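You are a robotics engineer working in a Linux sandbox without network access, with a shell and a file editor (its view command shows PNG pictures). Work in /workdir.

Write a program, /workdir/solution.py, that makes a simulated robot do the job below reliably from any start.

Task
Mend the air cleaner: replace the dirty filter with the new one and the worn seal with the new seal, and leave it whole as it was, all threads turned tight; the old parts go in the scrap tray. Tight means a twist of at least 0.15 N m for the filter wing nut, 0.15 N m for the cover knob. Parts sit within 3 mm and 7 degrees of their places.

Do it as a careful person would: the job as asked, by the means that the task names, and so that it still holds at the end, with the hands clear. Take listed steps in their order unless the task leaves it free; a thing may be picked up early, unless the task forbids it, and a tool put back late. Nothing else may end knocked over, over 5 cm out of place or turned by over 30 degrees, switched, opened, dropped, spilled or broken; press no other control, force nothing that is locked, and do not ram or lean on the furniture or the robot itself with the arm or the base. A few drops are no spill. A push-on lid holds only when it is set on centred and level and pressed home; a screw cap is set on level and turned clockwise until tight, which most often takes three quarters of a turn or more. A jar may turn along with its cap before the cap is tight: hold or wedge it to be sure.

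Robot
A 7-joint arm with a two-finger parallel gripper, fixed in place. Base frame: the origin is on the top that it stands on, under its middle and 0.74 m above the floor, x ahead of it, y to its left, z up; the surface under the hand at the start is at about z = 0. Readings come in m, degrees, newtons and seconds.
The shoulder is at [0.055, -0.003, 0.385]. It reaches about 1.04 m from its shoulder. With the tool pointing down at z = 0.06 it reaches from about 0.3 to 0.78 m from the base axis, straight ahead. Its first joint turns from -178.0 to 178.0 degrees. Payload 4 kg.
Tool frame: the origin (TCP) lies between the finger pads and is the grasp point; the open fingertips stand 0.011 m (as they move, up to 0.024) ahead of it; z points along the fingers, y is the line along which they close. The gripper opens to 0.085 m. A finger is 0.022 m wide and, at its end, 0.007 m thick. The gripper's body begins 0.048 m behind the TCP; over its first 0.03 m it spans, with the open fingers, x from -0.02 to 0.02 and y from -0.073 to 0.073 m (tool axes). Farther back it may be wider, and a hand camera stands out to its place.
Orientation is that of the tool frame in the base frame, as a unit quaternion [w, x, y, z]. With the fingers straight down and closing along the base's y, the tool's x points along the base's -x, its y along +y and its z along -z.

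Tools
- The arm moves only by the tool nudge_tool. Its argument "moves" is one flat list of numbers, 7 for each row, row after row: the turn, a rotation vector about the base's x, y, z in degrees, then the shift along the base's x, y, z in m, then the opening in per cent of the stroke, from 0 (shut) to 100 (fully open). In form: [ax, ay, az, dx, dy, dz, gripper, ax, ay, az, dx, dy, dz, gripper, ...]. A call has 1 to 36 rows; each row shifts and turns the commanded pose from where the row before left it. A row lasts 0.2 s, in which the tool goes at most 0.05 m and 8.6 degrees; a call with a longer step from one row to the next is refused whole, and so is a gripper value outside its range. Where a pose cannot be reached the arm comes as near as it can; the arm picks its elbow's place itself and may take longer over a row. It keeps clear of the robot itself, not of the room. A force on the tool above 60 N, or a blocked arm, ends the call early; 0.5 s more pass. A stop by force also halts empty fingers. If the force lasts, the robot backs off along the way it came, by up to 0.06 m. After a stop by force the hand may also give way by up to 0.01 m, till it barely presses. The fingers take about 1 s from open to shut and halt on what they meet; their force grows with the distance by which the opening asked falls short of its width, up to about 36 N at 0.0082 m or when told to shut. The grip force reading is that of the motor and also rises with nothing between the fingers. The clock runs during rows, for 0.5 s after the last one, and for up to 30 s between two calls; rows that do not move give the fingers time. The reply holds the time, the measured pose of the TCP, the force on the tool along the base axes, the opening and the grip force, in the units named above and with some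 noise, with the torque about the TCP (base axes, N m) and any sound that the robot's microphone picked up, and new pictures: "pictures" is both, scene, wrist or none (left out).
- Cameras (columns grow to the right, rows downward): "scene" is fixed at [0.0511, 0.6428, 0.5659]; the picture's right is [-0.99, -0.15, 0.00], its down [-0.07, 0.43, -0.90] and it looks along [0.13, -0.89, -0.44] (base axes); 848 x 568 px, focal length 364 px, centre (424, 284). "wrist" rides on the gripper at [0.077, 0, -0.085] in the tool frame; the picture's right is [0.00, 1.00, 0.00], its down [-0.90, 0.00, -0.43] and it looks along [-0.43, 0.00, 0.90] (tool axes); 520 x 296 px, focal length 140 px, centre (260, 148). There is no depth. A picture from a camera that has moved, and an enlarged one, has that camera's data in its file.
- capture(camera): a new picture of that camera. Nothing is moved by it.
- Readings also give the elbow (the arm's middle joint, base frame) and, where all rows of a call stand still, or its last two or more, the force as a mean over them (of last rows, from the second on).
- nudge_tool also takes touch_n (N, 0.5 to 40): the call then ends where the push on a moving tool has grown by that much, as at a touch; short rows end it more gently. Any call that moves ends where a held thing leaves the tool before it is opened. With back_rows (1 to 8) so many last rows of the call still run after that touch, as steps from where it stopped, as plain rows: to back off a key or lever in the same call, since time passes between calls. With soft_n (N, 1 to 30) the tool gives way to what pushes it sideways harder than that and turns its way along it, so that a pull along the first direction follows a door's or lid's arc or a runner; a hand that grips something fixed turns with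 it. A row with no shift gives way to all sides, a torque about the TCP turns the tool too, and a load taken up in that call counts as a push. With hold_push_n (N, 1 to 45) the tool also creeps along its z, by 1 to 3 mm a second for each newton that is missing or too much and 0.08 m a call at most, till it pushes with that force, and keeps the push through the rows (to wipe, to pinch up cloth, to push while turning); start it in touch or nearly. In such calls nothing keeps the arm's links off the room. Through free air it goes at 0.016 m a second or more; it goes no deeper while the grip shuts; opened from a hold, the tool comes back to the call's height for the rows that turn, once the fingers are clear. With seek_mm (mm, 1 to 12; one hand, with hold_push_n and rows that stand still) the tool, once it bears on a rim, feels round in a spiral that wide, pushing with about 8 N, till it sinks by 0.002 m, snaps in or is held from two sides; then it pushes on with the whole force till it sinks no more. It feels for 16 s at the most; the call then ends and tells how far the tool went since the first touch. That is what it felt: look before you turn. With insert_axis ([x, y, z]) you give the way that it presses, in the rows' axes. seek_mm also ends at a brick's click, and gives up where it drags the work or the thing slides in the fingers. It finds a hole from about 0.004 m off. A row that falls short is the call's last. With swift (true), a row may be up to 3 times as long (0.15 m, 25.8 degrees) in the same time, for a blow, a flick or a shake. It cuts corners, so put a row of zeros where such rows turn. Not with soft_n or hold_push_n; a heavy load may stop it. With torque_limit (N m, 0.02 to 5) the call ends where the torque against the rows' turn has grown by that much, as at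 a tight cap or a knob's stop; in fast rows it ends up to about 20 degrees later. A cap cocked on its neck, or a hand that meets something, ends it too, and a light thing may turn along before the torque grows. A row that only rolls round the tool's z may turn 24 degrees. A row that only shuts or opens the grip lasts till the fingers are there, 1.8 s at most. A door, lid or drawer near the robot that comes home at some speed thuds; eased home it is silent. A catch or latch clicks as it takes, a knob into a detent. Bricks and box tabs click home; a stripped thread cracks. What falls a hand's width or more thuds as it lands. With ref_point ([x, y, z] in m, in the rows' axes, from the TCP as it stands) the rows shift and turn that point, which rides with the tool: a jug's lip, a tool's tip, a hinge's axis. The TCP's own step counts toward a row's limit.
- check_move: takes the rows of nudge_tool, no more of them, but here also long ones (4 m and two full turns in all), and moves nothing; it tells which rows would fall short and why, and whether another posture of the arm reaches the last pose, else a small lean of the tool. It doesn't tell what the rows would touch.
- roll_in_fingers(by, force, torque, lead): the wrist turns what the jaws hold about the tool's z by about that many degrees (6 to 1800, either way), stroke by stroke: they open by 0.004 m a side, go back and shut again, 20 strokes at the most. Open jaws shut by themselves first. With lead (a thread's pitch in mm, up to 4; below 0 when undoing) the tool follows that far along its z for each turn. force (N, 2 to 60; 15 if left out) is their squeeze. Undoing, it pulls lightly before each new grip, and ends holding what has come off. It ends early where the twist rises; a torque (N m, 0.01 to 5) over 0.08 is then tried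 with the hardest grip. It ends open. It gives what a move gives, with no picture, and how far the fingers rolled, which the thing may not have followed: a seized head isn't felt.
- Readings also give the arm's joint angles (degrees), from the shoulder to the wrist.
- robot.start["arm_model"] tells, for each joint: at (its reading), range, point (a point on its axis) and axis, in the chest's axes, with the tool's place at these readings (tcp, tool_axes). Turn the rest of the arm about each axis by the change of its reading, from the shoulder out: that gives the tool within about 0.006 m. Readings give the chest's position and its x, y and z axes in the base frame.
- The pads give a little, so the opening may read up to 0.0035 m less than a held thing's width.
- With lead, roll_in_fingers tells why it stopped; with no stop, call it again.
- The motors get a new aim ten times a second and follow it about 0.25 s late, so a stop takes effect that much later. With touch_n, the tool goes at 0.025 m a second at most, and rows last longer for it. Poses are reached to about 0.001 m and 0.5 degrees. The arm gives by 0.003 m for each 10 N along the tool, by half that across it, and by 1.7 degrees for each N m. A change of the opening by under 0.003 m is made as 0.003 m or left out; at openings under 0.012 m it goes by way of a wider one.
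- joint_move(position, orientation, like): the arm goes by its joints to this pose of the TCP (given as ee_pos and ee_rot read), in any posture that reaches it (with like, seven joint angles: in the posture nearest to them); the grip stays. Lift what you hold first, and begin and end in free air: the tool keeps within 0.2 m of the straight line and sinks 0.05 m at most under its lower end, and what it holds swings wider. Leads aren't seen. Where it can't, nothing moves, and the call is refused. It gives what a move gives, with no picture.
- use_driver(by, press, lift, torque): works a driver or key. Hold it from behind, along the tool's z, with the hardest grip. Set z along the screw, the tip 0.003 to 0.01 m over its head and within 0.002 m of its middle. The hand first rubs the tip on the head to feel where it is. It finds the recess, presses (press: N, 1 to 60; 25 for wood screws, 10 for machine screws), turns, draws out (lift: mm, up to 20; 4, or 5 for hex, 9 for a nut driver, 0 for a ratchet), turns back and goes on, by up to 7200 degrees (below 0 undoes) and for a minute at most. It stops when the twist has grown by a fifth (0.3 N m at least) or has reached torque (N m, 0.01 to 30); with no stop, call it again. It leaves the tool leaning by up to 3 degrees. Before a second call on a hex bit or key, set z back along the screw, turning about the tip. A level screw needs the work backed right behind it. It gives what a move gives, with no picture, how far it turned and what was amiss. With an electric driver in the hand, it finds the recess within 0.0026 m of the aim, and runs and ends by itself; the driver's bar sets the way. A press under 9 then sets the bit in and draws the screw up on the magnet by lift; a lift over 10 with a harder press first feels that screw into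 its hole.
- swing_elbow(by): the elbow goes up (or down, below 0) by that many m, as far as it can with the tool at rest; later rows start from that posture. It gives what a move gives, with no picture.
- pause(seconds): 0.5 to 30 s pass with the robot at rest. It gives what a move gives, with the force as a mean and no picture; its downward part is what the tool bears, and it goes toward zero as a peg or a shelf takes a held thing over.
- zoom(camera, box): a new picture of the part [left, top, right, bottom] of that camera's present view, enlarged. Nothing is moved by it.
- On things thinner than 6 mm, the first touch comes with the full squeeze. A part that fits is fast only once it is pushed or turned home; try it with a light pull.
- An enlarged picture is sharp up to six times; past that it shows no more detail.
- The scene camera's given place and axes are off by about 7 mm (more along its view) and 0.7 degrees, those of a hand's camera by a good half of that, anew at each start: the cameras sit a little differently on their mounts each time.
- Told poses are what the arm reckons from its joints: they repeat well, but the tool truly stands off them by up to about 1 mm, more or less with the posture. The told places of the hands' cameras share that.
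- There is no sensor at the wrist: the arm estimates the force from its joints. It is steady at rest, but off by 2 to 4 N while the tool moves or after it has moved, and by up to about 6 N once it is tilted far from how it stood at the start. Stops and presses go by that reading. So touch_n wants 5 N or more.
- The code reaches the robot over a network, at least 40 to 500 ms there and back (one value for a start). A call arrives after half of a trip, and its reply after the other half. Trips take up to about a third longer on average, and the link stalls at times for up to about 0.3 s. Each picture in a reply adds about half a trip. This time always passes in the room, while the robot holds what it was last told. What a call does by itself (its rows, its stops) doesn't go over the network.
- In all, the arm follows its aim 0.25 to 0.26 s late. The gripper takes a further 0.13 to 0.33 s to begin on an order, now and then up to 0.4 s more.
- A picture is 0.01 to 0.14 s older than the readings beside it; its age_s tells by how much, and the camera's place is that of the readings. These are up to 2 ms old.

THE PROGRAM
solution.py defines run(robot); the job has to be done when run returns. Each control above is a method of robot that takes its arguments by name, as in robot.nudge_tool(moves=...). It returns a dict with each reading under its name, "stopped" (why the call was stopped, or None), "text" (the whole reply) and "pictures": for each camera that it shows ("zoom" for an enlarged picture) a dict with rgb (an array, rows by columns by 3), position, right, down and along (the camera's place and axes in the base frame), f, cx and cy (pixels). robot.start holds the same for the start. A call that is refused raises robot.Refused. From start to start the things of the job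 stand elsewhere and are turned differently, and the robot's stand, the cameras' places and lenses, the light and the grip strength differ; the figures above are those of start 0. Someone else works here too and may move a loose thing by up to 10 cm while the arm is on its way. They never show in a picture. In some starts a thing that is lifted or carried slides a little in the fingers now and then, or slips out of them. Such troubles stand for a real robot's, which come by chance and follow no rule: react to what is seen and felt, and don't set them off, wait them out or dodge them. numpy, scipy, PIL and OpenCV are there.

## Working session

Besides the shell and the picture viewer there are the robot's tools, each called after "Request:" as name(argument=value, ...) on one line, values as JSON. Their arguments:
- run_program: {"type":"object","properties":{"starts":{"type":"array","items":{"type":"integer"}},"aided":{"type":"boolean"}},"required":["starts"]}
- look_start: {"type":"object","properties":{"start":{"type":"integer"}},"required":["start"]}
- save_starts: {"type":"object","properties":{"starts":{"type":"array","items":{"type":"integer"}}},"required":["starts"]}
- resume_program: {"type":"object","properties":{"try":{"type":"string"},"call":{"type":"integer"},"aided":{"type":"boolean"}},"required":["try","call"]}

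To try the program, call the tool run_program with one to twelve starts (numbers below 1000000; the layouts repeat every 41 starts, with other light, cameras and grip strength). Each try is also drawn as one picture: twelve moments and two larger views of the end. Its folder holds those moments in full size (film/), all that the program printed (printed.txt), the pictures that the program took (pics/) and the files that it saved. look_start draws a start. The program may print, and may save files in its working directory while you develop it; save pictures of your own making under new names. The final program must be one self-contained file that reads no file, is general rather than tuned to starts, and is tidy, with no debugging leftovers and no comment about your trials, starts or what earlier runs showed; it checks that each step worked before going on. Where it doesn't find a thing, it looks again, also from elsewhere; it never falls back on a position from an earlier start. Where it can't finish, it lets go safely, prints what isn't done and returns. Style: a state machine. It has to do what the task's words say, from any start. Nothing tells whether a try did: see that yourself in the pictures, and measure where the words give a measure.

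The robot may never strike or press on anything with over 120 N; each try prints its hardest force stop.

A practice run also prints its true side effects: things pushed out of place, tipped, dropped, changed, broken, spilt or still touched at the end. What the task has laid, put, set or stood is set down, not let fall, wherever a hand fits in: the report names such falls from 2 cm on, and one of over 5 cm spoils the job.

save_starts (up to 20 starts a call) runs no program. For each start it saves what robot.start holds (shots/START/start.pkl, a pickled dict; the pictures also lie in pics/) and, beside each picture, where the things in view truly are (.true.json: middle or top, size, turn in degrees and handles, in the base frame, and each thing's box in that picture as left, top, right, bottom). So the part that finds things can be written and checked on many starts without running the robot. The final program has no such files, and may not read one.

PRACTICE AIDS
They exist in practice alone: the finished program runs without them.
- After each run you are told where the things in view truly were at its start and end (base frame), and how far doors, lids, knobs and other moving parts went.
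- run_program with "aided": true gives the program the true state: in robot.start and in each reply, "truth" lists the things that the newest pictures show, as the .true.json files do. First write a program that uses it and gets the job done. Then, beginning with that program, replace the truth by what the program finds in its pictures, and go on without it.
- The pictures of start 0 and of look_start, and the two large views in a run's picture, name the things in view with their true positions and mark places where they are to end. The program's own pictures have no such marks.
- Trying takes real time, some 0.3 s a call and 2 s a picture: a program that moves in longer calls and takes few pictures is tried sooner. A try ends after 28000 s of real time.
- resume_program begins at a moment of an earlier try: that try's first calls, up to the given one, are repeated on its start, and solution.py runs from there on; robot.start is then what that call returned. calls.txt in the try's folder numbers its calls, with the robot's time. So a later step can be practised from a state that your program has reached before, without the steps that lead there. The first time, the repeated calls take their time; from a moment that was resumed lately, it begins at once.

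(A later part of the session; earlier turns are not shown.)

Request:
resume_program(try="runs/094_start461", call=649, aided=true)

```text
start 461: the program ran to its end; ended at 1273 s after 22 calls; force stops 0; side effects: none; picture: runs/097_start461/film.png
truly, at the start (base frame, m): air cleaner base middle [0.562, -0.238, 0.069], turned -8.0 degrees; new seal middle [0.65, -0.402, 0.005], turned 178.0 degrees; new filter middle [0.603, -0.53, 0.024], turned 92.0 degrees; air cleaner cover middle [0.562, -0.238, 0.079], turned -8.0 degrees; cover knob middle [0.562, -0.238, 0.139], turned -8.0 degrees; scrap tray top [0.325, -0.085, 0.004], turned -45.0 degrees; air cleaner leaflet middle [0.69, -0.014, 0.133], turned -42.0 degrees; scrap tray middle [0.325, -0.085, 0.015], turned -45.0 degrees
truly, at the end (base frame, m): air cleaner base middle [0.561, -0.236, 0.069], turned -8.0 degrees; air cleaner cover middle [0.562, -0.237, 0.079], turned -9.0 degrees; cover knob middle [0.561, -0.236, 0.139], turned 96.0 degrees; dirty filter middle [0.37, -0.102, 0.028], turned -17.0 degrees; worn seal middle [0.287, -0.084, 0.009], turned 72.0 degrees; scrap tray top [0.325, -0.085, 0.004], turned -45.0 degrees; air cleaner leaflet middle [0.69, -0.014, 0.133], turned -42.0 degrees; scrap tray middle [0.325, -0.085, 0.015], turned -45.0 degrees
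before [('air cleaner base', -8.0), ('cover knob', 107.0)]
gripped: width 0.0288 grip 31.8 torque -0.01
 step 1 torque 0.69 
 step 2 torque 0.66 [('air cleaner base', -8.0), ('cover knob', 105.0)]
 step 3 torque 0.59 
 step 4 torque 0.57 [('air cleaner base', -8.0), ('cover knob', 102.0)]
 step 5 torque 0.48 
 step 6 torque 0.81 [('air cleaner base', -8.0), ('cover knob', 99.0)]
 step 7 torque 0.75 
 step 8 torque 0.82 [('air cleaner base', -8.0), ('cover knob', 96.0)]
spring-back 1.39
open, turning on [0.06, 0.28, 0.1, 0.01, 0.14, 0.36, 0.37]
```

Request:
resume_program(try="runs/094_start465", call=505, aided=true)

```text
start 465: the program ran to its end; ended at 979 s after 22 calls; force stops 0; side effects: none; picture: runs/098_start465/film.png
truly, at the start (base frame, m): air cleaner base middle [0.208, 0.575, 0.069], turned -73.0 degrees; new seal middle [0.18, 0.264, 0.005], turned 163.0 degrees; new filter middle [0.321, 0.393, 0.024], turned -129.0 degrees; air cleaner cover middle [0.208, 0.575, 0.079], turned -73.0 degrees; cover knob middle [0.208, 0.575, 0.139], turned -73.0 degrees; scrap tray top [0.22, 0.81, 0.004], turned -90.0 degrees
truly, at the end (base frame, m): air cleaner base middle [0.208, 0.575, 0.069], turned -79.0 degrees; new filter middle [0.208, 0.574, 0.064], turned -117.0 degrees; air cleaner cover middle [0.1, 0.4, 0.049], turned -64.0 degrees; filter wing nut middle [0.208, 0.575, 0.096], turned -65.0 degrees; cover knob middle [0.06, 0.52, 0.012], turned 22.0 degrees; dirty filter middle [0.22, 0.767, 0.028], turned -70.0 degrees; scrap tray middle [0.22, 0.81, 0.015], turned -90.0 degrees; air cleaner leaflet middle [0.571, 0.59, 0.133], turned -95.0 degrees
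before [('air cleaner base', -73.0), ('filter wing nut', -50.0), ('cover knob', 22.0)]
gripped: width 0.0184 grip 37.7 torque 0.37
 step 1 torque 0.77 
 step 2 torque 0.58 [('air cleaner base', -73.0), ('filter wing nut', -53.0), ('cover knob', 22.0)]
 step 3 torque 0.79 
 step 4 torque 0.74 [('air cleaner base', -74.0), ('filter wing nut', -57.0), ('cover knob', 22.0)]
 step 5 torque 0.96 
 step 6 torque 0.9 [('air cleaner base', -76.0), ('filter wing nut', -61.0), ('cover knob', 22.0)]
 step 7 torque 0.86 
 step 8 torque 0.85 [('air cleaner base', -78.0), ('filter wing nut', -65.0), ('cover knob', 22.0)]
spring-back 1.72
open, turning on [-0.17, -0.11, -0.12, -0.05, -0.15, -0.12, -0.07]
```

```bash
cd /workdir && cp dev/final_v13.py solution.py && md5sum solution.py runs/094_start455/solution.py
```

```text
6a4db353798e6e9235bd87fd8e4d7cbb  solution.py
6a4db353798e6e9235bd87fd8e4d7cbb  runs/094_start455/solution.py
```

```bash
cd /workdir && for d in runs/094_start*; do cmp solution.py $d/solution.py || echo "differs $d"; done; python -c "import ast;ast.parse(open('solution.py').read());print('parses')"; grep -nE "^(import|from) " solution.py; echo "--- leftovers:"; grep -nE "[^_.a-z]open\(|pickle|truth|imwrite|imread|np\.(load|save)|time\.sleep|RESUME|TODO|debug" solution.py; echo "--- prints:"; grep -n "print(" solution.py; tail -8 solution.py
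```

```text
parses
6:import collections
7:import contextlib
8:import copy
9:import dataclasses
10:import functools
11:import itertools
12:import math
13:from enum import Enum, auto
15:import cv2
16:import numpy as np
17:from scipy import ndimage
18:from scipy.optimize import least_squares
19:from scipy.spatial.transform import Rotation
--- leftovers:
--- prints:
1253:            print(f"Not done: the {part.name} is not {goal.value}.")
1254:        print(f"Stopped by: {self.trouble}" if self.steps else "The air cleaner is mended.")
            arm.grip(min(arm.width + 0.02, STROKE))
        self.grip = None
        self.rise(OVERHEAD)
        return State.DONE


def run(robot):
    Job(robot).run()
```

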